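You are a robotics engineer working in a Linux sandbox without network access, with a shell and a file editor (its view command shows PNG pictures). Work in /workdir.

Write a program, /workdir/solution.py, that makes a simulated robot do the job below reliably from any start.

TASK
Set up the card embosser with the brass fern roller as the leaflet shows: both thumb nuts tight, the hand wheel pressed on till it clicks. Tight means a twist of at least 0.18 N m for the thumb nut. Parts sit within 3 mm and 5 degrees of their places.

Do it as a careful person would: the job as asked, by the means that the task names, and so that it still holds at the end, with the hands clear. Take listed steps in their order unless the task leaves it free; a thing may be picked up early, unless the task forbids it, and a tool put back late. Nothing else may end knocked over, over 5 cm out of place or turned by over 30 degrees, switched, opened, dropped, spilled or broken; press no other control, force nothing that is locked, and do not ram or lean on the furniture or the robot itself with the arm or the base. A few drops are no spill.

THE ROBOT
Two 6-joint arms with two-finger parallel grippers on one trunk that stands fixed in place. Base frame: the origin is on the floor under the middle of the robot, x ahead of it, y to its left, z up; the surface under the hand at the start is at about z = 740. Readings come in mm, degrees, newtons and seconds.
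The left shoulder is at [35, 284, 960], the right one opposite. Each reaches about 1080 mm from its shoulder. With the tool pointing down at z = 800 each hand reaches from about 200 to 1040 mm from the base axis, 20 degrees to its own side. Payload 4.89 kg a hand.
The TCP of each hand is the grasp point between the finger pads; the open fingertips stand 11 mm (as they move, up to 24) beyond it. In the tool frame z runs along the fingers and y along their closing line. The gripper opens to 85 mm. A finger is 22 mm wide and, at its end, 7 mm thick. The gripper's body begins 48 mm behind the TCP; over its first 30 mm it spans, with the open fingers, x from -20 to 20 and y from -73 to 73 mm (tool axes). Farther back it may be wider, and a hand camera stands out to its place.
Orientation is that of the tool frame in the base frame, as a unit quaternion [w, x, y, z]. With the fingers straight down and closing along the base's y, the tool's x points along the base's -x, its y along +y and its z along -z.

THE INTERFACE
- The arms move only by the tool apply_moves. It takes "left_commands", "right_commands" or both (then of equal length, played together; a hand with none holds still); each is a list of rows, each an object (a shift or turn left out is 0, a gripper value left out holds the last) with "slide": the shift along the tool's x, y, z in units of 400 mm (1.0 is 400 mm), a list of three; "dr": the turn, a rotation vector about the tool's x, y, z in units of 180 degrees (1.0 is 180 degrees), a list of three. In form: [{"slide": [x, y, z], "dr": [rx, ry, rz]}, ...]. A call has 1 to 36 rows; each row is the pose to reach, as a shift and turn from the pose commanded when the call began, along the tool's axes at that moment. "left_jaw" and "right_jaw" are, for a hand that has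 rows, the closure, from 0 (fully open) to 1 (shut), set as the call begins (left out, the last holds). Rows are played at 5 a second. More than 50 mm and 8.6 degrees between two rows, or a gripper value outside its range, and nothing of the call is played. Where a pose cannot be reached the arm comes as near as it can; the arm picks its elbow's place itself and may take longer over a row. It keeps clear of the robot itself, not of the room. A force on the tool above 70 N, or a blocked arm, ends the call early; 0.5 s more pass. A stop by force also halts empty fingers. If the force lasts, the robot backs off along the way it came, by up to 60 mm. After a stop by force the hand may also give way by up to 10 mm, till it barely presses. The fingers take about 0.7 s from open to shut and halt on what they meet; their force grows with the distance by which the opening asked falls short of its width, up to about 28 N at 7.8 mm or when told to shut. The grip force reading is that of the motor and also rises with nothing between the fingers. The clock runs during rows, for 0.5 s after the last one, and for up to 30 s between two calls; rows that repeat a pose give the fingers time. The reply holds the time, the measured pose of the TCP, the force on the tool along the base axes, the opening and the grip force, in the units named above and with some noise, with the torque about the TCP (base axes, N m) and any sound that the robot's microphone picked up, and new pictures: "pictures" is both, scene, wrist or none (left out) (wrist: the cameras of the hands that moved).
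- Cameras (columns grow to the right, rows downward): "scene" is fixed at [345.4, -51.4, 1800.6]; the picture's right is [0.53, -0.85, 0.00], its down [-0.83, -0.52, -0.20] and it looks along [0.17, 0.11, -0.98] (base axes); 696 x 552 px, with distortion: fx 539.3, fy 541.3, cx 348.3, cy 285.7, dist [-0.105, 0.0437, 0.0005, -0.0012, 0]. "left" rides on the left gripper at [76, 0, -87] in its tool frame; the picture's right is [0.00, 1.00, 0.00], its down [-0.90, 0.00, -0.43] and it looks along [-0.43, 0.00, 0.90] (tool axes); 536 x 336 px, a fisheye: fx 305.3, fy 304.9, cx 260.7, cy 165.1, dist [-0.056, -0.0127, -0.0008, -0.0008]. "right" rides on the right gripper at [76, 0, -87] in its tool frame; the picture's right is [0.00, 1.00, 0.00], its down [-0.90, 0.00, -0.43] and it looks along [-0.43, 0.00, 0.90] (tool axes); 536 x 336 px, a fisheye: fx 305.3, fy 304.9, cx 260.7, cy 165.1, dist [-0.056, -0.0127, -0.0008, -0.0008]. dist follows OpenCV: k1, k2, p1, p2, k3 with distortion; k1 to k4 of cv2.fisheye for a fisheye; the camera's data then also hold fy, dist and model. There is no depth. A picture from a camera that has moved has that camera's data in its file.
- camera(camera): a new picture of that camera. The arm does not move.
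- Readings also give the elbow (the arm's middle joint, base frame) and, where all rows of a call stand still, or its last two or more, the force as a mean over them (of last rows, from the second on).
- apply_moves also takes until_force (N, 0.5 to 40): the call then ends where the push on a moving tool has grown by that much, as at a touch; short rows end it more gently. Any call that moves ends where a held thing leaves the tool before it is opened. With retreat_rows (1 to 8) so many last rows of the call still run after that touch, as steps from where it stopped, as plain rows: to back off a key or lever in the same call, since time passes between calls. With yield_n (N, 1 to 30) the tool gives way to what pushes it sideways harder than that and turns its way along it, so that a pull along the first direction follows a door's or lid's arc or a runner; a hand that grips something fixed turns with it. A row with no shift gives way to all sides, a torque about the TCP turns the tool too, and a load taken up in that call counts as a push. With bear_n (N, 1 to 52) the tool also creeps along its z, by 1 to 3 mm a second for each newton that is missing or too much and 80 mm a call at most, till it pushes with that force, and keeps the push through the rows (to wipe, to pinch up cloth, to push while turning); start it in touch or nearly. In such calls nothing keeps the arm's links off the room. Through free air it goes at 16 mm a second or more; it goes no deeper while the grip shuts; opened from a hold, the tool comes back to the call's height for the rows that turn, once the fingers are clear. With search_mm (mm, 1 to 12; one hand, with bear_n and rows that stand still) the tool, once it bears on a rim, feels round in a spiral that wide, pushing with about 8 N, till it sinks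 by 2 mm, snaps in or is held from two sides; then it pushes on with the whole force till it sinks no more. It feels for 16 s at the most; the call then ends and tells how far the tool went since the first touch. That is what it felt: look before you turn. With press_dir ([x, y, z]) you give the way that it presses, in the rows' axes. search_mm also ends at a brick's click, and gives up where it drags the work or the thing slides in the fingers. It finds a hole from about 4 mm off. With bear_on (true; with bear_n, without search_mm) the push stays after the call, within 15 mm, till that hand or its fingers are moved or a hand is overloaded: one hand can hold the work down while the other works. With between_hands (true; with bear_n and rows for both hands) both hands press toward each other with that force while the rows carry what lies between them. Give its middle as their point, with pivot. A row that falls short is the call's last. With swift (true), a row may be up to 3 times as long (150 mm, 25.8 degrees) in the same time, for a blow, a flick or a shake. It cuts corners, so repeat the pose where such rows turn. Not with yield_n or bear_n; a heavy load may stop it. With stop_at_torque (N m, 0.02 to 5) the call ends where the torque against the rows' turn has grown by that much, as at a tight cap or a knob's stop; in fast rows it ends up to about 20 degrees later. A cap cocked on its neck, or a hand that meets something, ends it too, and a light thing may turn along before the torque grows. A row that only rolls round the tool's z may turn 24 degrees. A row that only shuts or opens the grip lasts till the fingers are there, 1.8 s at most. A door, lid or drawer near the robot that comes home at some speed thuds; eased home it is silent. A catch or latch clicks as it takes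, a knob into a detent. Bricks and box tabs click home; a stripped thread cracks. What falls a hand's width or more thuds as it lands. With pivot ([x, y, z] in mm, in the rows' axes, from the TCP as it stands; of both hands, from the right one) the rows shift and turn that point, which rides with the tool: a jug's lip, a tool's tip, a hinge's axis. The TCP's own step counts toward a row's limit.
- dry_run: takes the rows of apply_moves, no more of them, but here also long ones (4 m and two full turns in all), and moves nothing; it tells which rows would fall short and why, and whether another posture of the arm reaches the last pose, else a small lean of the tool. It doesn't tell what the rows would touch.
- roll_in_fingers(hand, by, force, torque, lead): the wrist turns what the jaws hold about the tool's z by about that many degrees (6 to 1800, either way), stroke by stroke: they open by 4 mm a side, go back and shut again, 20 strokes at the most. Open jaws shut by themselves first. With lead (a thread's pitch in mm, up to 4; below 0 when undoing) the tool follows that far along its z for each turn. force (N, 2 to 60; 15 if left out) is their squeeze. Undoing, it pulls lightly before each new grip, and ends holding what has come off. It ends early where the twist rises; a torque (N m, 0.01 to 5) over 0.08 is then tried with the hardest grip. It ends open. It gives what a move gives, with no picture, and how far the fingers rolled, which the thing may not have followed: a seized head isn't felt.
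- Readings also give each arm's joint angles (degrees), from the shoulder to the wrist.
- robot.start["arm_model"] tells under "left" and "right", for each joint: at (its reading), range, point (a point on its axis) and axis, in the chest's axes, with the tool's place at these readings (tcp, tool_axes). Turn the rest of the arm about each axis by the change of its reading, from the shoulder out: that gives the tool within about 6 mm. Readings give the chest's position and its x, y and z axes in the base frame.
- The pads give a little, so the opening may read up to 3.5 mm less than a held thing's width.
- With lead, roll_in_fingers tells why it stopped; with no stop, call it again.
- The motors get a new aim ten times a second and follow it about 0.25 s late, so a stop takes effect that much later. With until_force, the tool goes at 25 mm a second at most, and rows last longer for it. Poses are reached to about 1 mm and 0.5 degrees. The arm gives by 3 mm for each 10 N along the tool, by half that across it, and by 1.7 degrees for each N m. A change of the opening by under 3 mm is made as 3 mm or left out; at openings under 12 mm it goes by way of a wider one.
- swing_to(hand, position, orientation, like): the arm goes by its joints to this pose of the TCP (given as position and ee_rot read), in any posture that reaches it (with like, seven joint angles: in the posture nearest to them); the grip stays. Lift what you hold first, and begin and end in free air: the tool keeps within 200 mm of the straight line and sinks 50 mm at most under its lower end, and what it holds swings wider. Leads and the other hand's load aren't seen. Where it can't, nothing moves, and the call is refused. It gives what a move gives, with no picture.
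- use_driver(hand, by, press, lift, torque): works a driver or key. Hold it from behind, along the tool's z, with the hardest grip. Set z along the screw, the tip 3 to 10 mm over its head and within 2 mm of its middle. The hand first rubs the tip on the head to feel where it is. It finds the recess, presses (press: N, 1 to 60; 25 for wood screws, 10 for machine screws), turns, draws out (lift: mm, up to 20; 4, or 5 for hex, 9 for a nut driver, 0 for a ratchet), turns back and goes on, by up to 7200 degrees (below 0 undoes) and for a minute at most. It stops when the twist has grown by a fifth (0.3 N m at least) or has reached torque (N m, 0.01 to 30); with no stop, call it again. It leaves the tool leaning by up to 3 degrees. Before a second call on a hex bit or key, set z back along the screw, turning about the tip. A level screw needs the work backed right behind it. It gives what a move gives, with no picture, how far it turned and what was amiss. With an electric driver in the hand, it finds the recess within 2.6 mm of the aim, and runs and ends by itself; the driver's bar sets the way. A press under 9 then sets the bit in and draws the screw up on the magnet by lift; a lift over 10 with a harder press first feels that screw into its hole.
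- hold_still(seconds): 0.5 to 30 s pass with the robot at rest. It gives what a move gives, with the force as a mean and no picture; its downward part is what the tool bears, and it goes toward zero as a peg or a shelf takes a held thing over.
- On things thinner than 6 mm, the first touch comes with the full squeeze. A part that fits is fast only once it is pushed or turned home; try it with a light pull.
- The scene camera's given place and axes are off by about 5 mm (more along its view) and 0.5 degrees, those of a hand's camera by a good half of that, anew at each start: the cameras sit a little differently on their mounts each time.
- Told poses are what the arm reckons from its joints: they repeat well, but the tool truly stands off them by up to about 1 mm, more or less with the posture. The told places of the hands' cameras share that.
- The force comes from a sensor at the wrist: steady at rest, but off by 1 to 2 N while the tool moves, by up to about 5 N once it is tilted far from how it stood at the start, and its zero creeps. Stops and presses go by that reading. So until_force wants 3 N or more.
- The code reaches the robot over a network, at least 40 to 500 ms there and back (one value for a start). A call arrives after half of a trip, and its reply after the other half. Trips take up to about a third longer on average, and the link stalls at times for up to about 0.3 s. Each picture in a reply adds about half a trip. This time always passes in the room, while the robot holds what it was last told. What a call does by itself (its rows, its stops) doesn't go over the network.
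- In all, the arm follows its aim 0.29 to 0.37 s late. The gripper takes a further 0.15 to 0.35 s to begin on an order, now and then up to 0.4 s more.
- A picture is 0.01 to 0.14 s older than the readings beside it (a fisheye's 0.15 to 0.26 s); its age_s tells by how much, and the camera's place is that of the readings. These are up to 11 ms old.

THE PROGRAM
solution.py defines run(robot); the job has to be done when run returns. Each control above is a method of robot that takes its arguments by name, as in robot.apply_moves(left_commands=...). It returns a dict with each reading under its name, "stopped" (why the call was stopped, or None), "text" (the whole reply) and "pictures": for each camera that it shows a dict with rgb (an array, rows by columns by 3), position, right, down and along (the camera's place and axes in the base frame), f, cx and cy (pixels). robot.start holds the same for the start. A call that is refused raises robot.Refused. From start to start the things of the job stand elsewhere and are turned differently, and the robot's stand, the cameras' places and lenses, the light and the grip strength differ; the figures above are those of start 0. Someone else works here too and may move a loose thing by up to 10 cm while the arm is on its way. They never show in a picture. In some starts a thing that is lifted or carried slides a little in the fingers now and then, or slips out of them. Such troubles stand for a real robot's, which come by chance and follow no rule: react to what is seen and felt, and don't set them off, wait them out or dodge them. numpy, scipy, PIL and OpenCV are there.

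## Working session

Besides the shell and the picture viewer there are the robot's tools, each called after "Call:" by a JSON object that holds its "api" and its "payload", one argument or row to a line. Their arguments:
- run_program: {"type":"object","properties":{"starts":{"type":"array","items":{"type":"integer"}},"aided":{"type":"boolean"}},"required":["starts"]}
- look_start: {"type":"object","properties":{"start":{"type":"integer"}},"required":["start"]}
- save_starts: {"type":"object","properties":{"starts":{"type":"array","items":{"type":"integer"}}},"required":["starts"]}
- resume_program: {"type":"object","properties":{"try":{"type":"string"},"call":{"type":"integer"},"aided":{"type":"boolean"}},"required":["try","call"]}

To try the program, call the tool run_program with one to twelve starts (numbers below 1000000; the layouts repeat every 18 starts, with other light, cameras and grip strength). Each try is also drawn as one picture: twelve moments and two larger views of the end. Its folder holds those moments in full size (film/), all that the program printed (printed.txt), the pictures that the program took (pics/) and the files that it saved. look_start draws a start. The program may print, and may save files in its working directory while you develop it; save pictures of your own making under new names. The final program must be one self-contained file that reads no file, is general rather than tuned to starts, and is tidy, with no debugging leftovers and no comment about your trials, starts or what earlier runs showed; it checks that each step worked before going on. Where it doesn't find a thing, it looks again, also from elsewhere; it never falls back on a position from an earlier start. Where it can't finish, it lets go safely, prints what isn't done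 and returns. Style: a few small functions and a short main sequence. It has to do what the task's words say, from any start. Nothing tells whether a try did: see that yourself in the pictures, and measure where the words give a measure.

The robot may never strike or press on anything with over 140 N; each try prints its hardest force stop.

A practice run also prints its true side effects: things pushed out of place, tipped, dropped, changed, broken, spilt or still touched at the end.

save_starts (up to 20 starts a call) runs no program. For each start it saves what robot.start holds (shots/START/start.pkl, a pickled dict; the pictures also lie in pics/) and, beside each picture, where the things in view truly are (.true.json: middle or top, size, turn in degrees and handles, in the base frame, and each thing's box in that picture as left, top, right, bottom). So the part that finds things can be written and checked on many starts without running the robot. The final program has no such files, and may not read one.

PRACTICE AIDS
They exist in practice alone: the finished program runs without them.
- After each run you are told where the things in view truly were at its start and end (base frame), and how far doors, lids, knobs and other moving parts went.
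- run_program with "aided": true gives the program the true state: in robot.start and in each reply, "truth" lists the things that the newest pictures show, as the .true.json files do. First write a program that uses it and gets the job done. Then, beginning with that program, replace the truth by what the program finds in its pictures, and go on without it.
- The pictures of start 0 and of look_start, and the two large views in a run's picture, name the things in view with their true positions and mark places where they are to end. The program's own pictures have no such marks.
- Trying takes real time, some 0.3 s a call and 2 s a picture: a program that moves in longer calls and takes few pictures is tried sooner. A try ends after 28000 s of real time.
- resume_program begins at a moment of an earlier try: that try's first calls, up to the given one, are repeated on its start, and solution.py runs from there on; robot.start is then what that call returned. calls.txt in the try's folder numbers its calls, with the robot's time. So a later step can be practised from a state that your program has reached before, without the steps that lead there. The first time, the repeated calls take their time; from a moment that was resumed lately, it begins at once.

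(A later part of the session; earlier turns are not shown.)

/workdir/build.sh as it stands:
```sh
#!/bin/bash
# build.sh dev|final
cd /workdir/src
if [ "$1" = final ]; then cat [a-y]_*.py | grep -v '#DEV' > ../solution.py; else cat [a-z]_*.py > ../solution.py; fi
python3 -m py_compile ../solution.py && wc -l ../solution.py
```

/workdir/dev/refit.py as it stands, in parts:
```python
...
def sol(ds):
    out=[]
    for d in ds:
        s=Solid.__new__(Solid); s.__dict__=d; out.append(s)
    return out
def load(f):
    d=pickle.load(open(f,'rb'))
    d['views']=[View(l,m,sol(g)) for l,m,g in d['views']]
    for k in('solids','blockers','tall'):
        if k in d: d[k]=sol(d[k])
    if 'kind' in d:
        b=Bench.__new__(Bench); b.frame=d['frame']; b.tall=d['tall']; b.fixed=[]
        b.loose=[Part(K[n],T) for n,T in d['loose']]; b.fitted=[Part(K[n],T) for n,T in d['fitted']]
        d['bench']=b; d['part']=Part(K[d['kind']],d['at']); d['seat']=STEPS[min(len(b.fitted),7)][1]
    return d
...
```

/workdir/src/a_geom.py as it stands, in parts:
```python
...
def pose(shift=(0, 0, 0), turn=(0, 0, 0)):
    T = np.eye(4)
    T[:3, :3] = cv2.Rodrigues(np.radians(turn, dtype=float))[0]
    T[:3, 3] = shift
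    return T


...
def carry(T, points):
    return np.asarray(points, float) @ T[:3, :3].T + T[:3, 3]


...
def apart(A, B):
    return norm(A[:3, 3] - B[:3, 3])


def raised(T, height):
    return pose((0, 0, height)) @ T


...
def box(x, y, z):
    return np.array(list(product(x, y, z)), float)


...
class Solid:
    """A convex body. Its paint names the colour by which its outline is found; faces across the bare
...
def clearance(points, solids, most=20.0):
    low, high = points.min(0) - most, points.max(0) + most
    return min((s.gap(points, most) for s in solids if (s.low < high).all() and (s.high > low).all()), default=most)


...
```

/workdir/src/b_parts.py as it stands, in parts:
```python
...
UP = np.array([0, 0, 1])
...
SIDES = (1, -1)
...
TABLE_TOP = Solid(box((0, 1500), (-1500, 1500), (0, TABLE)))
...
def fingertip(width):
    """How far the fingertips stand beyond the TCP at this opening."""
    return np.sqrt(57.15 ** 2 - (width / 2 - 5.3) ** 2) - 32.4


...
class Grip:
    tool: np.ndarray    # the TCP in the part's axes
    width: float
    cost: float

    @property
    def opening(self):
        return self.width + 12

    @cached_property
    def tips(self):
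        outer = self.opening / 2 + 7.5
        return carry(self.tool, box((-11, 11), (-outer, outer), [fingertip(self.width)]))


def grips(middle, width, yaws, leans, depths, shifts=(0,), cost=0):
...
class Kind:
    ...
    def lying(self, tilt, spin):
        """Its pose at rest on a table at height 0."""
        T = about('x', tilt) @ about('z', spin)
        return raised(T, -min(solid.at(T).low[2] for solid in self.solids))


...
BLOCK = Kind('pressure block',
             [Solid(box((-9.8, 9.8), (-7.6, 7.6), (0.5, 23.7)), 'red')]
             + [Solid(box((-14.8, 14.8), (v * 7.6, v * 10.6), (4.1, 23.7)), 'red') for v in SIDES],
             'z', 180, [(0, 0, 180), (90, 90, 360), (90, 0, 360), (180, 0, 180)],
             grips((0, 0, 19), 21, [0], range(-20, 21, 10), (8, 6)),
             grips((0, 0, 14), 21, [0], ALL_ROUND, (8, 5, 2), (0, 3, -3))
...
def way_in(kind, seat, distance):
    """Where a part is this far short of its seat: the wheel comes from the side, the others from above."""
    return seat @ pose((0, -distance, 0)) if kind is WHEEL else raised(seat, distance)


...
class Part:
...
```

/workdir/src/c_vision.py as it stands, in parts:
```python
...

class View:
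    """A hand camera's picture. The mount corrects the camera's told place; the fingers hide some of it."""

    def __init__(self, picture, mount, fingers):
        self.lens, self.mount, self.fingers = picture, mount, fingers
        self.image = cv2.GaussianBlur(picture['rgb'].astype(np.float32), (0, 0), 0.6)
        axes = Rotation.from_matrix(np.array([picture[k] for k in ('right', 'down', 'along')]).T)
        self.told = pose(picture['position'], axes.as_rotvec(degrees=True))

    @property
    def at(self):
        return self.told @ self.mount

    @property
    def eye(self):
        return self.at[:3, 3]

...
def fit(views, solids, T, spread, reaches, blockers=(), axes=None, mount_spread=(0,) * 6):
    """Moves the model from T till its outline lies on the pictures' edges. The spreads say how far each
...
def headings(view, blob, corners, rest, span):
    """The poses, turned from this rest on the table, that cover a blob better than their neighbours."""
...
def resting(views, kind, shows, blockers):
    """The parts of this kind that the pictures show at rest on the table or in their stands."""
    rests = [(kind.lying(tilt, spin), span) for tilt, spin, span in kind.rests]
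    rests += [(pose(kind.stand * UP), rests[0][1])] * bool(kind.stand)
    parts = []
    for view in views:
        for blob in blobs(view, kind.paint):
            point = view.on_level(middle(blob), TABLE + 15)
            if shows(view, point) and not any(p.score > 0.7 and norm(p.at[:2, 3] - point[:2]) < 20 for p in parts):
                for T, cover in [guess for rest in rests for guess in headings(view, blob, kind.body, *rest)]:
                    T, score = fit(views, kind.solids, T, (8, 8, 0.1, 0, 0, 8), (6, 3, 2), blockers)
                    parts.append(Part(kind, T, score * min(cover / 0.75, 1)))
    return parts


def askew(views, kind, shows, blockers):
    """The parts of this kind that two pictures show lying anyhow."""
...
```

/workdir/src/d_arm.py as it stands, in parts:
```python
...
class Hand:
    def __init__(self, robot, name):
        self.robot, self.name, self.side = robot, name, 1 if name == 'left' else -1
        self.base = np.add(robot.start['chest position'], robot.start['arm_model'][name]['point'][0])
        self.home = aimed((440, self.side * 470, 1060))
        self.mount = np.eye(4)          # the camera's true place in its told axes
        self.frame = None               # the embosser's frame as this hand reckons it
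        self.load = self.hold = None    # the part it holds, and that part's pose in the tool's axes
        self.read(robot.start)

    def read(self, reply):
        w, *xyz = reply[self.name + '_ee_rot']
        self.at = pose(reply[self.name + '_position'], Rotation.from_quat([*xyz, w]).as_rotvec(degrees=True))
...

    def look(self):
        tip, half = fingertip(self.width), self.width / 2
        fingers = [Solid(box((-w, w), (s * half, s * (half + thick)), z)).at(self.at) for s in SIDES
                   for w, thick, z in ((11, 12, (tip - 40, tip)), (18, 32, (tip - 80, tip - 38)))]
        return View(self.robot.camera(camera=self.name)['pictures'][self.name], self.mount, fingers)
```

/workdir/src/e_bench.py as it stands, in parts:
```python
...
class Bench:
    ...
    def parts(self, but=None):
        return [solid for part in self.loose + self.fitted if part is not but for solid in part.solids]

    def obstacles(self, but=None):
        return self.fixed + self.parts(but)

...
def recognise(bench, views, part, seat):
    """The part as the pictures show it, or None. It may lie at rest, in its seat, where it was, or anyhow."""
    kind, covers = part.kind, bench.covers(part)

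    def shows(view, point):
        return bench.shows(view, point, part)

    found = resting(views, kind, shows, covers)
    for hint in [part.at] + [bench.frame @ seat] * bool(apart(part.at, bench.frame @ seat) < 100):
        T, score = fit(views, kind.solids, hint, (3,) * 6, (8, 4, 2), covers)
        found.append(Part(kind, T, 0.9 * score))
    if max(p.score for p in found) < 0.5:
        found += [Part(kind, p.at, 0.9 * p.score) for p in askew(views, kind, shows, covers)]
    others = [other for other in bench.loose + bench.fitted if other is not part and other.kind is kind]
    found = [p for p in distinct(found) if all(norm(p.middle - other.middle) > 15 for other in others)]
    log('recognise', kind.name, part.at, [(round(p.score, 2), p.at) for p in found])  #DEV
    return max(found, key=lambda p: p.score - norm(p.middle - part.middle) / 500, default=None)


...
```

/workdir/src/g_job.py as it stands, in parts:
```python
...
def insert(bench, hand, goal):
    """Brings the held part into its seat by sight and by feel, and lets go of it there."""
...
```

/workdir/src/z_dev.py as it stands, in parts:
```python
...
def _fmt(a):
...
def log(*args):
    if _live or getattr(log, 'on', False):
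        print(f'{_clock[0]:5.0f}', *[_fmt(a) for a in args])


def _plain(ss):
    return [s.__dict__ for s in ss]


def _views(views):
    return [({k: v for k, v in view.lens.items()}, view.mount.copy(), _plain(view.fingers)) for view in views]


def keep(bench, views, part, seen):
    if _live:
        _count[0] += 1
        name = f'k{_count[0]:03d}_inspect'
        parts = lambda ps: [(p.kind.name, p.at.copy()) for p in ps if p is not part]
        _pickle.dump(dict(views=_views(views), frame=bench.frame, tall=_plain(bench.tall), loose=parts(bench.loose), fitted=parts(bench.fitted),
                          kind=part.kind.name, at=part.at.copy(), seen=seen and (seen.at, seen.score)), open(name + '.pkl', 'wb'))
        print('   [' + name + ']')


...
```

View /workdir/pics/v2.png

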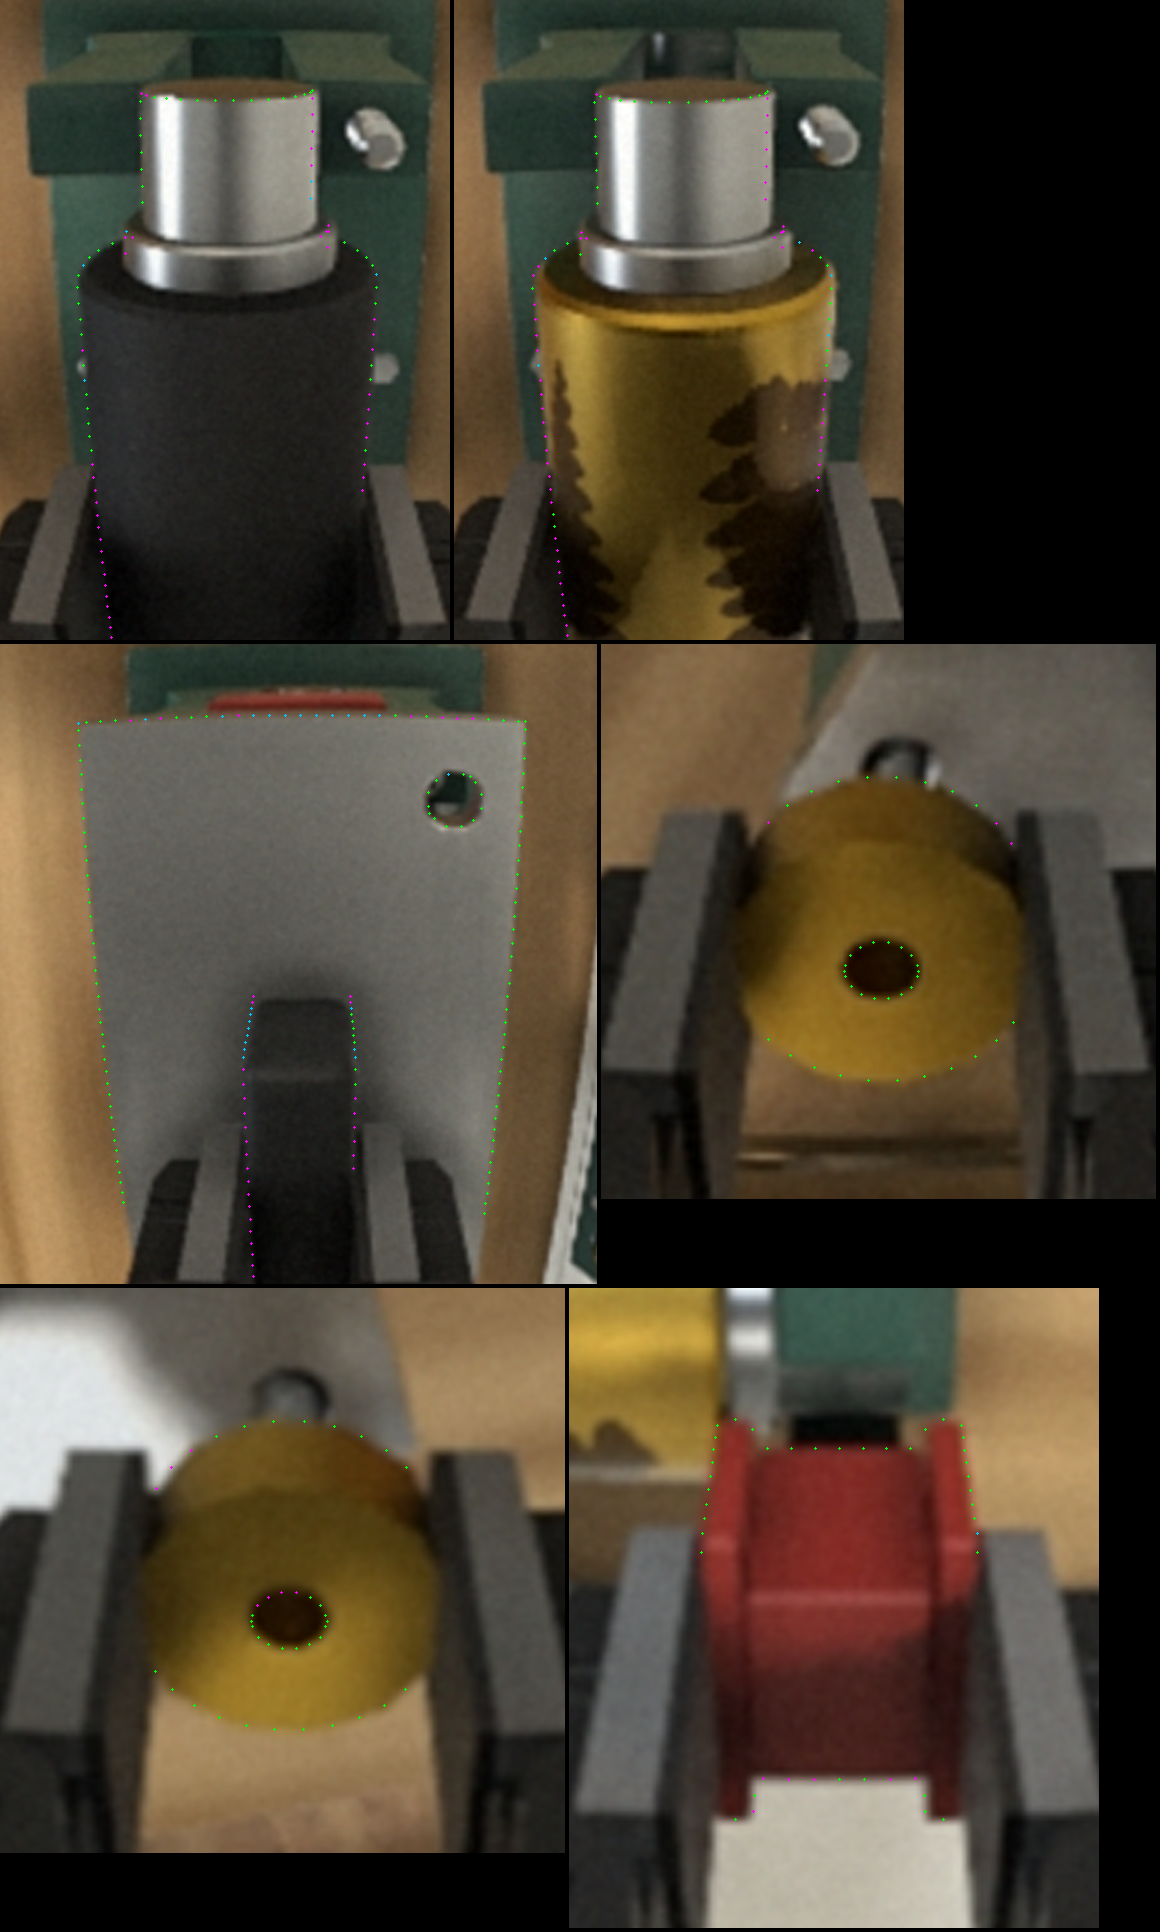

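```bash
cd /workdir/dev; cat > v3.py <<'E'
from refit import *
R='/workdir/runs/016_start36/'
for f in sorted(glob.glob(R+'k*.pkl')):
    d=load(f)
    for v in d['views']:
        # tool frame from the two fingertip boxes
        a,b=v.fingers[0].points,v.fingers[2].points
        y=(a.mean(0)-b.mean(0)); y/=norm(y)
        mid=(a.mean(0)+b.mean(0))/2
        c=carry(inv(v.told),mid)
        print(f[-18:], np.round(c,1), end=' | ')
    print()
E
python3 v3.py | head -80
```

```text
k001_calibrate.pkl [  0.4  34.4 104.1] | k001_calibrate.pkl [  0.8  35.7 104.3] | k001_calibrate.pkl [  0.2  34.4 104.1] | k001_calibrate.pkl [1.000e-01 3.520e+01 1.043e+02] | k001_calibrate.pkl [ -0.   35.1 104.2] | 
k002_calibrate.pkl [  0.9  34.5 102.7] | k002_calibrate.pkl [ -0.5  34.  102.9] | k002_calibrate.pkl [ -0.5  34.4 102.2] | k002_calibrate.pkl [ -0.9  35.2 102.8] | k002_calibrate.pkl [ -0.8  35.4 103.2] | 
6/k003_inspect.pkl [ -1.4  34.9 102.8] | 6/k003_inspect.pkl [  0.5  34.5 102.6] | 
rt36/k004_take.pkl [ -1.2  30.8 112.5] | 
rt36/k005_hold.pkl [ -1.   30.8 115.1] | 
6/k006_line_up.pkl [ -1.   30.8 115.1] | 
rt36/k007_hold.pkl [ -1.   30.4 114.6] | 
6/k008_line_up.pkl [ -1.   30.4 114.6] | 
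6/k009_inspect.pkl [ -1.4  36.1 103.5] | 6/k009_inspect.pkl [ -0.4  34.8 102.7] | 
6/k010_inspect.pkl [  0.7  34.3 102.6] | 6/k010_inspect.pkl [ -1.2  35.  103.1] | 
rt36/k011_take.pkl [ -1.5  30.4 112.8] | 
rt36/k012_hold.pkl [ -1.2  30.6 114.9] | 
6/k013_line_up.pkl [ -1.2  30.6 114.9] | 
6/k014_inspect.pkl [ -0.5  34.3 102.2] | 6/k014_inspect.pkl [ -1.2  35.8 103.4] | 
6/k015_inspect.pkl [  0.2  35.2 104.6] | 6/k015_inspect.pkl [  0.4  34.5 104. ] | 
rt36/k016_take.pkl [1.000e-01 2.900e+01 1.148e+02] | 
6/k017_inspect.pkl [1.000e-01 3.460e+01 1.039e+02] | 6/k017_inspect.pkl [-1.000e-01  3.490e+01  1.041e+02] | 
rt36/k018_take.pkl [  0.3  28.9 114.9] | 
6/k019_inspect.pkl [  0.4  34.7 103.6] | 6/k019_inspect.pkl [  0.3  34.9 104.3] | 
rt36/k020_take.pkl [  0.5  28.3 115. ] | 
6/k021_inspect.pkl [  0.4  34.6 104.1] | 6/k021_inspect.pkl [ -0.5  34.7 103.9] | 
rt36/k022_take.pkl [  0.2  28.9 114.8] | 
6/k023_inspect.pkl [1.00e-01 3.48e+01 1.04e+02] | 6/k023_inspect.pkl [ -0.   35.1 104.2] | 
rt36/k024_take.pkl [  0.2  28.7 115. ] | 
6/k025_inspect.pkl [  0.5  34.8 103.5] | 6/k025_inspect.pkl [  0.2  35.  104. ] | 
rt36/k026_take.pkl [  0.3  28.8 115.1] | 
6/k027_inspect.pkl [  0.2  34.7 104.5] | 6/k027_inspect.pkl [  0.3  34.7 104.1] | 
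rt36/k028_take.pkl [  0.5  28.9 114.8] | 
rt36/k029_hold.pkl [-1.000e-01  2.980e+01  1.165e+02] | 
6/k030_inspect.pkl [ -0.2  35.2 104. ] | 6/k030_inspect.pkl [  0.5  34.8 104.4] | 
rt36/k031_take.pkl [ -0.2  28.9 114.9] | 
rt36/k032_hold.pkl [  0.   29.6 116.5] | 
6/k033_inspect.pkl [  0.3  34.8 104.1] | 6/k033_inspect.pkl [  0.4  34.7 103.5] | 
rt36/k034_take.pkl [ -0.2  30.  115.9] | 
rt36/k035_hold.pkl [  0.4  29.2 116.5] | 
6/k036_line_up.pkl [  0.4  29.2 116.5] | 
6/k037_inspect.pkl [ -1.2  35.8 103.7] | 6/k037_inspect.pkl [ -0.5  34.5 102.3] | 
6/k038_inspect.pkl [1.000e-01 3.490e+01 1.039e+02] | 6/k038_inspect.pkl [  0.2  34.4 103.6] | 
rt36/k039_take.pkl [  0.3  28.8 114.7] | 
rt36/k040_hold.pkl [-1.000e-01  2.960e+01  1.163e+02] | 
6/k041_inspect.pkl [  0.   34.7 104. ] | 6/k041_inspect.pkl [  0.3  34.4 103.9] | 
rt36/k042_take.pkl [  0.   28.9 115.3] | 
rt36/k043_hold.pkl [ -0.   29.8 116.5] | 
6/k044_inspect.pkl [  0.   34.3 104.3] | 6/k044_inspect.pkl [  0.7  34.4 104.2] | 
rt36/k045_take.pkl [-1.000e-01  2.960e+01  1.157e+02] | 
rt36/k046_hold.pkl [  0.7  29.3 116.1] | 
6/k047_line_up.pkl [  0.7  29.3 116.1] | 
6/k048_inspect.pkl [  0.4  34.7 103.8] | 6/k048_inspect.pkl [ -0.2  35.1 104. ] | 
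6/k049_inspect.pkl [1.000e-01 3.490e+01 1.041e+02] | 6/k049_inspect.pkl [  0.6  34.5 103.8] | 
rt36/k050_take.pkl [ -1.   30.  115.3] | 
rt36/k051_hold.pkl [ -1.1  29.9 115.5] | 
6/k052_line_up.pkl [ -1.1  29.9 115.5] | 
6/k053_inspect.pkl [ -0.9  34.6 102.5] | 6/k053_inspect.pkl [ -1.1  35.9 103.1] | 
6/k054_inspect.pkl [ -0.   35.  104.1] | 6/k054_inspect.pkl [1.00e-01 3.48e+01 1.04e+02] | 
rt36/k055_take.pkl [ -1.5  29.3 113.9] | 
rt36/k056_hold.pkl [  1.2  29.7 115.4] | 
6/k057_line_up.pkl [  1.2  29.7 115.4] | 
6/k058_inspect.pkl [ -0.6  34.6 102.4] | 6/k058_inspect.pkl [ -0.9  35.7 103.1] | 
6/k059_inspect.pkl [ -1.1  34.9 102.9] | 6/k059_inspect.pkl [  0.2  34.6 102.5] | 
6/k060_inspect.pkl [ -0.8  34.5 102.4] | 6/k060_inspect.pkl [ -1.2  35.6 103.8] | 
6/k061_inspect.pkl [  0.3  34.6 104.2] | 6/k061_inspect.pkl [  0.3  34.4 104.1] | 
rt36/k062_take.pkl [  0.3  29.7 115.5] | 
rt36/k063_hold.pkl [ -0.7  29.  116.1] | 
6/k064_line_up.pkl [ -0.7  29.  116.1] | 
6/k065_inspect.pkl [ -1.7  35.2 102.9] | 6/k065_inspect.pkl [  0.4  34.2 102.2] | 
6/k066_inspect.pkl [ -0.8  34.6 102.8] | 6/k066_inspect.pkl [ -1.2  35.7 103.6] | 
6/k067_inspect.pkl [  0.4  34.4 102.5] | 6/k067_inspect.pkl [ -1.1  34.9 102.9] | 
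6/k068_inspect.pkl [  0.5  34.8 104.2] | 6/k068_inspect.pkl [ -0.2  35.  104.3] | 
rt36/k069_take.pkl [ -0.   31.6 110.4] | 
rt36/k070_hold.pkl [ -0.5  30.5 113. ] | 
6/k071_line_up.pkl [ -0.5  30.5 113. ] | 
6/k072_inspect.pkl [ -0.   34.8 104. ] | 6/k072_inspect.pkl [  0.5  34.5 104.1] | 
6/k073_inspect.pkl [  0.4  35.1 104.1] | 6/k073_inspect.pkl [-1.000e-01  3.440e+01  1.039e+02] | 
```

```bash
cd /workdir/dev; cat > v4.py <<'E'
from refit import *
np.set_printoptions(suppress=True,precision=2)
class R:
    def __init__(s,st): s.start=st
for s in range(8):
    st=pickle.load(open(f'/workdir/shots/{s}/start.pkl','rb'))
    for n in('left','right'):
        h=Hand(R(st),n); v=View(st['pictures'][n],np.eye(4),[])
        print(s,n,S._fmt(inv(h.at)@v.told), end='  ')
    print()
print(st['pictures']['left'].keys())
# offsets in base frame during run 016
Rr='/workdir/runs/016_start36/'
for f in sorted(glob.glob(Rr+'k*_inspect.pkl')+glob.glob(Rr+'k*_calibrate.pkl')):
    d=load(f)
    for v in d['views']:
        a,b=v.fingers[0].points,v.fingers[2].points
        y=(a.mean(0)-b.mean(0)); y/=norm(y)
        z=a[1]-a[0]; z/=norm(z); x=np.cross(y,z)
        tip=(a[1::2].mean(0)+b[1::2].mean(0))/2
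        w=norm(a.mean(0)-b.mean(0))-12
        tcp=tip-z*fingertip(w)
        cam=tcp+76*x-87*z
        print(f[-18:-4], 'L' if v.mount[0,3]>1 else 'R', np.round(tcp), 'told-expected', np.round(v.told[:3,3]-cam,1))
E
python3 v4.py | head -70; ls /workdir/runs/016_start36/pics | head -5; cat /workdir/runs/016_start36/pics/$(ls /workdir/runs/016_start36/pics | grep json | sed -n 8p)
```

```text
0 left <77.2 0.9 -86.8 | -20.0 -19.9 88.4>  0 right <75.7 0.2 -87.7 | -20.0 -19.9 88.4>  
1 left <77.2 0.3 -87.2 | -20.0 -20.0 88.3>  1 right <76.1 0.2 -87.6 | -20.0 -20.0 88.4>  
2 left <77.1 0.7 -86.8 | -19.9 -20.0 88.4>  2 right <75.9 -0.3 -87.5 | -20.0 -19.9 88.4>  
3 left <77.0 0.9 -86.8 | -19.9 -19.9 88.3>  3 right <76.3 -0.3 -88.2 | -20.0 -20.0 88.3>  
4 left <76.6 -1.2 -86.9 | -19.9 -20.1 88.3>  4 right <76.6 0.4 -88.0 | -19.9 -20.0 88.3>  
5 left <76.0 1.5 -87.2 | -20.0 -20.0 88.4>  5 right <76.2 -0.6 -88.3 | -20.0 -19.9 88.4>  
6 left <76.7 -0.9 -86.8 | -20.0 -20.0 88.3>  6 right <76.4 0.3 -87.7 | -20.0 -20.0 88.3>  
7 left <76.2 -0.7 -87.1 | -19.9 -19.9 88.4>  7 right <76.3 0.3 -87.8 | -19.9 -19.9 88.4>  
dict_keys(['position', 'right', 'down', 'along', 'f', 'cx', 'cy', 'fy', 'dist', 'model', 'age_s', 'rgb'])
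k001_calibrate R [655. 129. 961.] told-expected [-0.5 -0.1  1.2]
k001_calibrate R [ 685.   72. 1005.] told-expected [-0.9 -0.7  1. ]
k001_calibrate R [607.  70. 907.] told-expected [-0.5 -0.1  1.1]
k001_calibrate R [677.  57. 925.] told-expected [-0.4 -0.5  1. ]
k001_calibrate R [688.  28. 930.] told-expected [-0.3 -0.7  1. ]
k002_calibrate R [652.  17. 958.] told-expected [1.2 0.2 0.1]
k002_calibrate R [ 681.   74. 1003.] told-expected [1.1 0.4 0. ]
k002_calibrate R [605.  75. 904.] told-expected [1.1 0.5 0.2]
k002_calibrate R [673.  90. 923.] told-expected [ 0.4  0.4 -0.3]
k002_calibrate R [685. 119. 926.] told-expected [ 0.7  0.4 -0. ]
6/k003_inspect L [546. 348. 868.] told-expected [ 1.   0.8 -0.3]
6/k003_inspect L [547. 293. 867.] told-expected [0.8 0.3 0.1]
6/k009_inspect L [686.  72. 890.] told-expected [1.2 1.2 0.1]
6/k009_inspect L [601.  76. 934.] told-expected [ 0.4  0.5 -0.1]
6/k010_inspect L [608. 330. 866.] told-expected [1.  0.2 0.1]
6/k010_inspect L [609. 387. 867.] told-expected [ 0.7  0.8 -0.1]
6/k014_inspect L [646.  76. 917.] told-expected [ 1.2  0.7 -0.1]
6/k014_inspect L [687. 116. 916.] told-expected [ 1.   0.7 -0.2]
6/k015_inspect R [ 801. -289.  845.] told-expected [-0.7 -0.9  0.9]
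6/k015_inspect R [ 801. -232.  846.] told-expected [-0.7 -0.2  0.9]
6/k017_inspect R [ 794. -228.  852.] told-expected [-0.3 -0.   0.9]
6/k017_inspect R [ 795. -285.  850.] told-expected [-0.6 -0.3  0.7]
6/k019_inspect R [ 794. -228.  851.] told-expected [-0.5 -0.3  0.6]
6/k019_inspect R [ 795. -284.  851.] told-expected [-0.4 -0.7  1. ]
6/k021_inspect R [ 783. -256.  852.] told-expected [-0.3 -0.5  1.1]
6/k021_inspect R [ 823. -296.  851.] told-expected [-0.7 -0.2  0.9]
6/k023_inspect R [ 782. -255.  851.] told-expected [-0.5 -0.1  0.7]
6/k023_inspect R [ 823. -296.  851.] told-expected [-0.1 -0.8  0.8]
6/k025_inspect R [ 795. -227.  852.] told-expected [-0.5 -0.3  0.5]
6/k025_inspect R [ 795. -284.  851.] told-expected [-0.3 -0.3  0.8]
6/k027_inspect R [ 794. -228.  852.] told-expected [-0.5  0.4  1.5]
6/k027_inspect R [ 795. -284.  851.] told-expected [-0.2 -0.4  1. ]
6/k030_inspect R [ 627. -131.  853.] told-expected [-0.1 -0.6  0.7]
6/k030_inspect R [587. -91. 853.] told-expected [-0.7 -0.6  1. ]
6/k033_inspect R [ 598. -134.  851.] told-expected [-0.2 -0.5  1. ]
6/k033_inspect R [597. -76. 852.] told-expected [-0.3 -0.2  0.5]
6/k037_inspect L [685. 170. 939.] told-expected [ 0.9  1.  -0.1]
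6/k037_inspect L [644. 130. 941.] told-expected [ 0.8  0.6 -0.3]
6/k038_inspect R [ 551. -299.  847.] told-expected [-0.3 -0.3  0.7]
6/k038_inspect R [ 552. -243.  845.] told-expected [-0.  -0.3  0.9]
6/k041_inspect R [ 565. -282.  854.] told-expected [-0.3 -0.2  0.9]
6/k041_inspect R [ 565. -223.  853.] told-expected [-0.3 -0.3  1.1]
6/k044_inspect R [ 558. -293.  852.] told-expected [-0.2  0.   1.4]
6/k044_inspect R [ 559. -236.  852.] told-expected [-0.8 -0.4  1.2]
6/k048_inspect R [645.  19. 940.] told-expected [-0.1 -0.6  0.8]
6/k048_inspect R [685. -22. 941.] told-expected [-0.4 -0.7  0.6]
6/k049_inspect R [541.  41. 843.] told-expected [-0.2 -0.6  0.9]
6/k049_inspect R [541.  99. 843.] told-expected [-0.5 -0.4  0.9]
6/k053_inspect L [646.  75. 958.] told-expected [ 0.7  0.9 -0.2]
6/k053_inspect L [687. 116. 959.] told-expected [ 1.   0.7 -0.5]
6/k054_inspect R [ 667. -221.  844.] told-expected [-0.1 -0.6  0.9]
6/k054_inspect R [ 626. -181.  843.] told-expected [-0.5 -0.3  0.8]
6/k058_inspect L [666. 130. 981.] told-expected [ 0.7  0.7 -0.4]
6/k058_inspect L [706. 171. 982.] told-expected [ 1.1  0.5 -0.4]
6/k059_inspect L [677. 159. 970.] told-expected [ 0.9  0.6 -0. ]
6/k059_inspect L [678. 102. 971.] told-expected [ 0.5  0.5 -0.2]
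6/k060_inspect L [666. 130. 965.] told-expected [ 0.8  0.6 -0.3]
6/k060_inspect L [707. 171. 966.] told-expected [1.1 0.8 0.3]
6/k061_inspect R [ 533. -190.  843.] told-expected [-0.3 -0.4  1. ]
6/k061_inspect R [ 533. -132.  844.] told-expected [-0.4 -0.   1.1]
6/k065_inspect L [636.  47. 970.] told-expected [ 1.1  1.3 -0.5]
000_left.json
000_left.png
000_right.json
000_right.png
000_scene.json
{"position": [497.1, 70.2, 945.3], "right": [-0.0011, 1.0, -0.0016], "down": [0.5635, 0.0019, 0.8262], "along": [0.8262, -0.0, -0.5635], "f": 305.3, "cx": 260.7, "cy": 165.1, "fy": 304.9, "dist": [-0.056, -0.0127, -0.0008, -0.0008], "model": "fisheye", "age_s": 0.24}
```

```bash
cd /workdir; cp -r src src_016; python3 - <<'E'
import re
def sub(f,a,b,n=1):
    s=open('src/'+f).read(); assert s.count(a)>=1,(f,a); open('src/'+f,'w').write(s.replace(a,b) if n==0 else s.replace(a,b,n))
sub('c_vision.py','''class View:
    """A hand camera's picture. The mount corrects the camera's told place; the fingers hide some of it."""

    def __init__(self, picture, mount, fingers):
        self.lens, self.mount, self.fingers = picture, mount, fingers
        self.image = cv2.GaussianBlur(picture['rgb'].astype(np.float32), (0, 0), 0.6)
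        axes = Rotation.from_matrix(np.array([picture[k] for k in ('right', 'down', 'along')]).T)
        self.told = pose(picture['position'], axes.as_rotvec(degrees=True))
''','''def camera_axes(picture, origin):
    axes = Rotation.from_matrix(np.array([picture[k] for k in ('right', 'down', 'along')]).T)
    return pose(origin, axes.as_rotvec(degrees=True))


class View:
    """A hand camera's picture. The mount leads from the TCP to the camera; the fingers hide some of it."""

    def __init__(self, picture, tcp, mount, fingers):
        self.lens, self.mount, self.fingers = picture, mount, fingers
        self.image = cv2.GaussianBlur(picture['rgb'].astype(np.float32), (0, 0), 0.6)
        self.told = camera_axes(picture, tcp)
''')
sub('c_vision.py','''                for T, cover in [guess for rest in rests for guess in headings(view, blob, kind.body, *rest)]:
                    T, score = fit(views, kind.solids, T, (8, 8, 0.1, 0, 0, 8), (6, 3, 2), blockers)
                    parts.append(Part(kind, T, score * min(cover / 0.75, 1)))
''','''                for rest, span, likely in rests:
                    for T, cover in headings(view, blob, kind.body, rest, span):
                        T, score = fit(views, kind.solids, T, (8, 8, 0.3, 0, 0, 8), (6, 3, 2), blockers)
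                        parts.append(Part(kind, T, likely * score * min(cover / 0.75, 1)))
''')
sub('c_vision.py','''    rests = [(kind.lying(tilt, spin), span) for tilt, spin, span in kind.rests]
    rests += [(pose(kind.stand * UP), rests[0][1])] * bool(kind.stand)
''','''    rests = [(pose(kind.stand * UP), kind.rests[0][2])] * bool(kind.stand)
    rests += [(kind.lying(tilt, spin), span) for tilt, spin, span in kind.rests]
    rests = [(rest, span, 0.9 if rank else 1) for rank, (rest, span) in enumerate(rests)]
''')
sub('d_arm.py','''        self.mount = np.eye(4)          # the camera's true place in its told axes
        self.frame = None               # the embosser's frame as this hand reckons it
        self.load = self.hold = None    # the part it holds, and that part's pose in the tool's axes
        self.read(robot.start)
''','''        self.frame = None               # the embosser's frame as this hand reckons it
        self.load = self.hold = None    # the part it holds, and that part's pose in the tool's axes
        self.read(robot.start)
        picture = robot.start['pictures'][name]
        self.mount = inv(camera_axes(picture, self.at[:3, 3])) @ camera_axes(picture, picture['position'])
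''')
sub('d_arm.py','''    def look(self):
        tip, half''','''    def look(self):
        reply = self.robot.camera(camera=self.name)
        self.read(reply)
        tip, half''')
sub('d_arm.py',"View(self.robot.camera(camera=self.name)['pictures'][self.name], self.mount, fingers)","View(reply['pictures'][self.name], self.at[:3, 3], self.mount, fingers)")
sub('z_dev.py',"return [({k: v for k, v in view.lens.items()}, view.mount.copy(), _plain(view.fingers)) for view in views]","return [({k: v for k, v in view.lens.items()}, view.told[:3, 3].copy(), view.mount.copy(), _plain(view.fingers)) for view in views]")
s=open('dev/refit.py').read()
s=s.replace("d['views']=[View(l,m,sol(g)) for l,m,g in d['views']]","d['views']=[View(v[0],v[1],v[2],sol(v[3])) if len(v)==4 else View(v[0],np.array(v[0]['position'])-((0.9,0.6,-0.15) if v[1][0,3]>1 or 'k002' in f else (-0.4,-0.35,0.9)),v[1],sol(v[2])) for v in d['views']]")
s=s.replace("b.fixed=[]","b.fixed=sol(d['fixed']) if 'fixed' in d else [TABLE_TOP]+b.tall")
open('dev/refit.py','w').write(s)
sub('z_dev.py',"tall=_plain(bench.tall),","tall=_plain(bench.tall), fixed=_plain(bench.fixed),")
E
./build.sh dev; cd dev; cat > v5.py <<'E'
from refit import *
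from scipy.optimize import least_squares
R='/workdir/runs/016_start36/'
# upright block: which z does the fit want, and with which model?
for name,solids in [('old',BLOCK.solids),('new',[Solid(box((-9.9, 9.9), (-7.6, 7.6), (0, 24)), 'red')]+[Solid(box((-14.9, 14.9), (v * 7.6, v * 10.6), (4.2, 24)), 'red') for v in SIDES]),('new2',[Solid(box((-9.9, 9.9), (-7.6, 7.6), (0, 24.2)), 'red')]+[Solid(box((-14.9, 14.9), (v * 7.6, v * 10.6), (4.6, 24.2)), 'red') for v in SIDES])]:
  for k,T in [('k015',pose((823,-256,740),(0,0,-23))),('k021',pose((823,-256,740),(0,0,-23))),('k038',pose((580,-271,740),(0,0,-11))),('k033',pose((628,-103,740),(0,0,-120))),('k044',pose((587,-265,740),(0,0,-120)))]:
    d=load(R+k+'_inspect.pkl')
    out=[]
    for sz in(0.01,0.3,3):
        T2,sc=fit(d['views'],solids,T,(8,8,sz,0,0,8),(6,3,2))
        out.append(f'{sc:.2f} {S._fmt(T2)}')
    print(name,k,*out)
E
python3 v5.py
```

```text
1317 ../solution.py
old k015 0.95 <823.5 -255.8 740.0 | 0.0 0.0 -23.2> 0.95 <823.4 -255.7 740.2 | 0.0 0.0 -23.4> 0.94 <823.4 -255.7 740.3 | 0.0 0.0 -23.4>
old k021 0.78 <823.3 -255.3 740.0 | 0.0 0.0 -23.4> 0.87 <823.2 -255.5 740.8 | 0.0 0.0 -23.0> 0.91 <823.0 -255.6 741.2 | 0.0 0.0 -22.7>
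old k038 0.79 <580.7 -270.7 740.0 | 0.0 0.0 -11.8> 0.93 <580.5 -270.5 740.5 | 0.0 0.0 -11.7> 0.91 <580.4 -270.5 740.6 | 0.0 0.0 -11.8>
old k033 0.93 <628.4 -102.7 740.0 | 0.0 0.0 -120.2> 0.95 <628.3 -102.6 740.4 | 0.0 0.0 -120.3> 0.95 <628.3 -102.6 740.6 | 0.0 0.0 -120.3>
old k044 0.85 <587.7 -264.7 740.0 | 0.0 0.0 -119.4> 0.96 <587.5 -264.6 740.7 | 0.0 0.0 -119.6> 0.98 <587.5 -264.6 740.9 | 0.0 0.0 -119.6>
new k015 0.93 <823.5 -255.7 740.0 | 0.0 0.0 -23.3> 0.92 <823.5 -255.7 740.0 | 0.0 0.0 -23.3> 0.93 <823.5 -255.7 740.1 | 0.0 0.0 -23.4>
new k021 0.74 <823.4 -255.4 740.0 | 0.0 0.0 -23.1> 0.80 <823.3 -255.6 740.6 | 0.0 0.0 -22.8> 0.83 <823.2 -255.6 740.8 | 0.0 0.0 -22.7>
new k038 0.80 <580.6 -270.7 740.0 | 0.0 0.0 -12.1> 0.82 <580.6 -270.7 740.1 | 0.0 0.0 -11.7> 0.83 <580.6 -270.7 740.2 | 0.0 0.0 -11.9>
new k033 0.88 <628.4 -102.7 740.0 | 0.0 0.0 -120.3> 0.89 <628.3 -102.6 740.2 | 0.0 0.0 -120.3> 0.89 <628.3 -102.6 740.2 | 0.0 0.0 -120.4>
new k044 0.86 <587.7 -264.7 740.0 | 0.0 0.0 -119.3> 0.91 <587.5 -264.6 740.4 | 0.0 0.0 -119.5> 0.95 <587.5 -264.5 740.6 | 0.0 0.0 -119.6>
new2 k015 0.95 <823.5 -255.7 740.0 | 0.0 0.0 -23.4> 0.95 <823.5 -255.7 739.9 | 0.0 0.0 -23.3> 0.92 <823.5 -255.7 739.9 | 0.0 0.0 -23.4>
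new2 k021 0.75 <823.4 -255.5 740.0 | 0.0 0.0 -23.1> 0.82 <823.3 -255.6 740.4 | 0.0 0.0 -22.8> 0.84 <823.2 -255.6 740.7 | 0.0 0.0 -22.7>
new2 k038 0.84 <580.6 -270.7 740.0 | 0.0 0.0 -11.6> 0.85 <580.6 -270.6 740.0 | 0.0 0.0 -11.7> 0.84 <580.6 -270.7 740.0 | 0.0 0.0 -11.8>
new2 k033 0.91 <628.3 -102.6 740.0 | 0.0 0.0 -120.4> 0.91 <628.3 -102.6 740.0 | 0.0 0.0 -120.4> 0.90 <628.3 -102.6 740.0 | 0.0 0.0 -120.4>
new2 k044 0.88 <587.6 -264.6 740.0 | 0.0 0.0 -119.5> 0.92 <587.5 -264.6 740.3 | 0.0 0.0 -119.5> 0.94 <587.5 -264.5 740.3 | 0.0 0.0 -119.5>
```

```bash
cd /workdir; cat > dev/ed.py <<'E'
def sub(f,a,b):
    s=open('/workdir/src/'+f).read(); assert s.count(a)==1,(f,s.count(a),a); open('/workdir/src/'+f,'w').write(s.replace(a,b))
E
python3 - <<'E'
import sys; sys.path.insert(0,'/workdir/dev')
from ed import sub
sub('c_vision.py','(8, 8, 0.3, 0, 0, 8)','(8, 8, 0.6, 0, 0, 8)')
sub('b_parts.py','(-7.6, 7.6), (0.5, 23.7))','(-7.6, 7.6), (0.2, 23.7))')
sub('e_bench.py','''    found = resting(views, kind, shows, covers)
    for hint in [part.at] + [bench.frame @ seat] * bool(apart(part.at, bench.frame @ seat) < 100):
        T, score = fit(views, kind.solids, hint, (3,) * 6, (8, 4, 2), covers)
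        found.append(Part(kind, T, 0.9 * score))
    if max(p.score for p in found) < 0.5:
        found += [Part(kind, p.at, 0.9 * p.score) for p in askew(views, kind, shows, covers)]
''','''    def near(hint):
        return Part(kind, *fit(views, kind.solids, hint, (3,) * 6, (8, 4, 2), covers))

    def propped(parts):
        return [Part(kind, p.at, 0.8 * p.score) for p in parts
                if abs(clearance(carry(p.at, kind.corners), bench.obstacles(part))) < 3]

    found = resting(views, kind, shows, covers) + propped([near(part.at)])
    if apart(part.at, bench.frame @ seat) < 100:
        found.append(near(bench.frame @ way_in(kind, seat, 0 if part.fast else kind.slack / 2)))
    if max((p.score for p in found), default=0) < 0.45:
        found += propped(askew(views, kind, shows, covers))
''')
sub('b_parts.py','''    @cached_property
    def skin(self):''','''    @cached_property
    def corners(self):
        return np.vstack([solid.points for solid in self.solids])

    @cached_property
    def skin(self):''')
sub('b_parts.py',"return raised(T, -min(solid.at(T).low[2] for solid in self.solids))","return raised(T, -carry(T, self.corners)[:, 2].min())")
E
./build.sh dev; cd dev; cat > v6.py <<'E'
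from refit import *
import time
S.log.on=True
for f in sorted(sum((glob.glob(a) for a in sys.argv[1:]),[])):
    d=load(f); t=time.time()
    print(f[-16:-12],end='')
    r=recognise(d['bench'],d['views'],d['part'],d['seat'])
    print('        was',S._fmt(d['seen']),f'{time.time()-t:.1f}s')
E
python3 v6.py '../runs/016_start36/k*_inspect.pkl' | cut -c1-220
```

```text
1327 ../solution.py
k003    0 recognise rubber roller <575.0 320.6 772.0 | 0.0 0.0 31.0> ((0.72, <574.1 320.2 772.7 | 0.0 0.0 30.7>))
        was (<575.3 320.7 772.1 | 0.0 0.0 30.7>, 0.69) 0.3s
k009    0 recognise rubber roller <686.4 76.0 785.6 | -0.3 -0.2 0.0> ((0.70, <686.1 75.5 784.1 | -0.9 0.7 -0.1>))
        was (<687.0 76.1 784.0 | -0.9 1.5 -0.1>, 0.62) 0.4s
k010    0 recognise fern roller <636.8 358.1 772.0 | 0.0 0.0 30.9> ((0.55, <635.7 357.1 772.4 | 0.0 0.0 30.8>))
        was (<636.8 357.6 772.0 | 0.0 0.0 30.9>, 0.52) 0.4s
k014    0 recognise fern roller <686.5 75.3 821.4 | -0.0 0.2 0.2> ((0.52, <686.2 74.1 820.0 | -0.1 -0.8 0.1>))
        was (<686.9 74.7 819.9 | -0.1 0.2 -0.0>, 0.43) 0.1s
k015    0 recognise pressure block <828.6 -260.0 763.7 | 175.0 -42.0 -0.0> ((0.94, <823.4 -255.7 740.3 | 0.0 0.0 -23.3>))
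        was (<823.1 -255.8 769.3 | 175.5 -36.4 -0.4>, 0.75) 0.3s
k017    0 recognise pressure block <823.1 -255.8 769.3 | 175.5 -36.4 -0.4> ((0.90, <823.7 -255.7 740.2 | 0.0 0.0 -23.1>))
        was (<823.2 -255.8 769.3 | 175.9 -35.9 0.7>, 0.70) 0.3s
k019    0 recognise pressure block <823.2 -255.8 769.3 | 175.9 -35.9 0.7> ((0.88, <823.3 -255.7 740.4 | 0.0 0.0 -23.3>))
        was (<822.9 -255.8 769.5 | 175.8 -36.4 0.4>, 0.69) 0.3s
k021    0 recognise pressure block <822.9 -255.8 769.5 | 175.8 -36.4 0.4> ((0.90, <823.1 -255.6 741.1 | 0.0 0.0 -22.8>))
        was (<822.8 -256.1 769.0 | -174.4 35.4 2.0>, 0.64) 0.3s
k023    0 recognise pressure block <822.8 -256.1 769.0 | -174.4 35.4 2.0> ((0.89, <823.3 -255.5 740.4 | 0.0 0.0 -23.0>))
        was (<823.0 -256.4 769.1 | -174.1 34.7 2.0>, 0.66) 0.3s
k025    0 recognise pressure block <823.0 -256.4 769.1 | -174.1 34.7 2.0> ((0.89, <823.2 -255.8 740.6 | 0.0 0.0 -23.4>))
        was (<823.1 -255.9 769.6 | 175.3 -36.2 -0.5>, 0.74) 0.4s
k027    0 recognise pressure block <823.1 -255.9 769.6 | 175.3 -36.2 -0.5> ((0.90, <823.4 -255.7 740.5 | 0.0 0.0 -23.1>))
        was (<822.8 -255.5 769.7 | 174.9 -36.0 1.3>, 0.69) 0.3s
k030    0 recognise pressure block <626.9 -104.0 757.5 | -69.5 -69.1 -69.0> ((0.85, <627.2 -79.2 755.5 | 68.6 -69.7 68.6>))
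        was (<627.3 -79.2 755.0 | 67.6 -70.3 67.6>, 0.66) 0.4s
k033    0 recognise pressure block <626.4 -104.9 742.9 | -0.0 -0.1 -120.2> ((0.95, <628.3 -102.6 740.5 | 0.0 0.0 59.7>))
        was (<628.0 -103.0 741.5 | 0.5 -0.3 -120.3>, 0.86) 0.3s
k037    0 recognise pressure block <685.3 129.7 830.9 | -0.1 -0.2 0.3> ((0.96, <686.0 130.0 830.5 | -0.1 -0.4 0.3>))
        was (<686.9 130.6 830.3 | -0.1 -0.4 0.3>, 0.86) 0.1s
k038    0 recognise pressure block <580.7 -271.5 763.7 | 179.1 -17.5 -0.0> ((0.91, <580.5 -270.6 740.5 | 0.0 0.0 -11.6>))
        was (<579.9 -270.6 769.6 | 178.4 -18.7 0.1>, 0.66) 0.3s
k041    0 recognise pressure block <587.0 -264.1 758.2 | -90.9 -52.1 -90.8> ((0.85, <599.6 -242.0 755.7 | 46.3 -81.1 46.3>))
        was (<599.5 -242.6 755.0 | 46.3 -81.1 46.3>, 0.66) 0.4s
k044    0 recognise pressure block <587.1 -264.6 743.4 | 0.4 0.1 -119.9> ((0.96, <587.5 -264.6 740.9 | 0.0 0.0 60.4>))
        was (<587.1 -265.0 741.8 | -0.0 -0.8 -119.6>, 0.88) 0.4s
k048    0 recognise pressure block <685.1 18.9 832.1 | -0.3 0.1 -0.0> ((0.82, <685.9 19.1 830.7 | -1.3 -1.4 -0.6>))
        was (<685.4 18.9 831.7 | -0.9 -1.4 -0.4>, 0.76) 0.1s
k049    0 recognise bridge plate <569.8 70.2 740.0 | 0.0 0.0 9.4> ((0.88, <567.7 70.2 740.6 | 0.0 0.0 9.3>))
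        was (<568.0 69.8 740.1 | 0.0 0.0 9.3>, 0.81) 0.1s
k053    0 recognise bridge plate <687.2 75.1 855.4 | 0.5 0.5 -180.0> ((0.82, <686.7 74.2 855.0 | -0.2 -0.3 0.1>))
        was (<687.6 74.8 854.8 | -0.2 -0.3 0.1>, 0.74) 0.2s
k054    0 recognise thumb nut <666.8 -180.4 740.5 | 0.0 0.0 -12.9> ((0.98, <666.8 -180.4 740.5 | 0.0 0.0 7.7>))
        was (<666.6 -180.6 740.7 | 0.0 0.0 -5.8>, 0.93) 0.6s
k058    0 recognise thumb nut <706.0 130.4 878.1 | 0.0 -0.2 -148.3> ((0.89, <705.6 130.0 867.5 | -0.4 -0.4 -4.2>))
        was (<706.3 130.6 867.4 | -0.7 0.2 5.5>, 0.82) 0.1s
k059    0 recognise thumb nut <706.3 130.6 867.4 | -0.7 0.2 5.5> ((0.90, <705.7 129.7 863.2 | -1.0 -0.6 -5.1>))
        was (<706.6 130.3 862.9 | -1.1 -0.5 10.2>, 0.81) 0.1s
k060    0 recognise thumb nut <706.6 130.3 862.9 | -1.1 -0.5 10.2> ((0.90, <705.7 130.1 863.2 | -0.5 -0.4 4.1>))
        was (<706.7 130.6 863.1 | -1.0 -0.9 7.4>, 0.82) 0.1s
k061    0 recognise thumb nut <561.6 -160.9 740.5 | 0.0 0.0 12.3> ((0.95, <561.9 -160.7 740.6 | 0.0 0.0 31.4>))
        was (<561.8 -161.0 740.8 | 0.0 0.0 9.9>, 0.93) 0.3s
k065    0 recognise thumb nut <665.1 18.7 866.9 | 0.5 -0.2 -109.4> ((0.95, <666.3 20.2 867.3 | 0.8 -2.1 -7.9>))
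        was (<667.0 20.7 867.1 | 0.0 -1.4 0.5>, 0.85) 0.1s
k066    0 recognise thumb nut <667.0 20.7 867.1 | 0.0 -1.4 0.5> ((0.94, <665.9 20.1 862.9 | 0.3 -0.8 -4.9>))
        was (<666.8 20.6 862.7 | 0.0 -0.9 2.7>, 0.85) 0.1s
k067    0 recognise thumb nut <666.8 20.6 862.7 | 0.0 -0.9 2.7> ((0.92, <665.7 19.9 863.2 | 0.0 -0.4 3.6>))
        was (<666.7 20.7 863.1 | 0.6 -1.0 -7.4>, 0.85) 0.1s
k068    0 recognise hand wheel <841.2 -181.9 765.7 | 0.0 0.0 38.5> ((0.81, <833.6 -182.7 773.2 | 0.0 0.0 37.8>))
        was (<834.2 -183.2 772.1 | 0.0 0.0 38.4>, 0.50) 0.3s
k072    0 recognise hand wheel <684.7 -2.6 785.4 | 0.0 0.1 0.2> ((0.79, <685.2 -2.5 784.3 | -0.1 -0.5 0.2>))
        was (<684.8 -2.9 785.2 | -0.0 -0.5 0.2>, 0.73) 0.1s
k073    0 recognise hand wheel <684.8 -2.9 785.2 | -0.0 -0.5 0.2> ((0.78, <685.6 -1.0 784.2 | -0.9 -0.6 0.2>))
        was (<685.2 -1.4 785.1 | -0.9 -0.6 0.2>, 0.71) 0.1s
```

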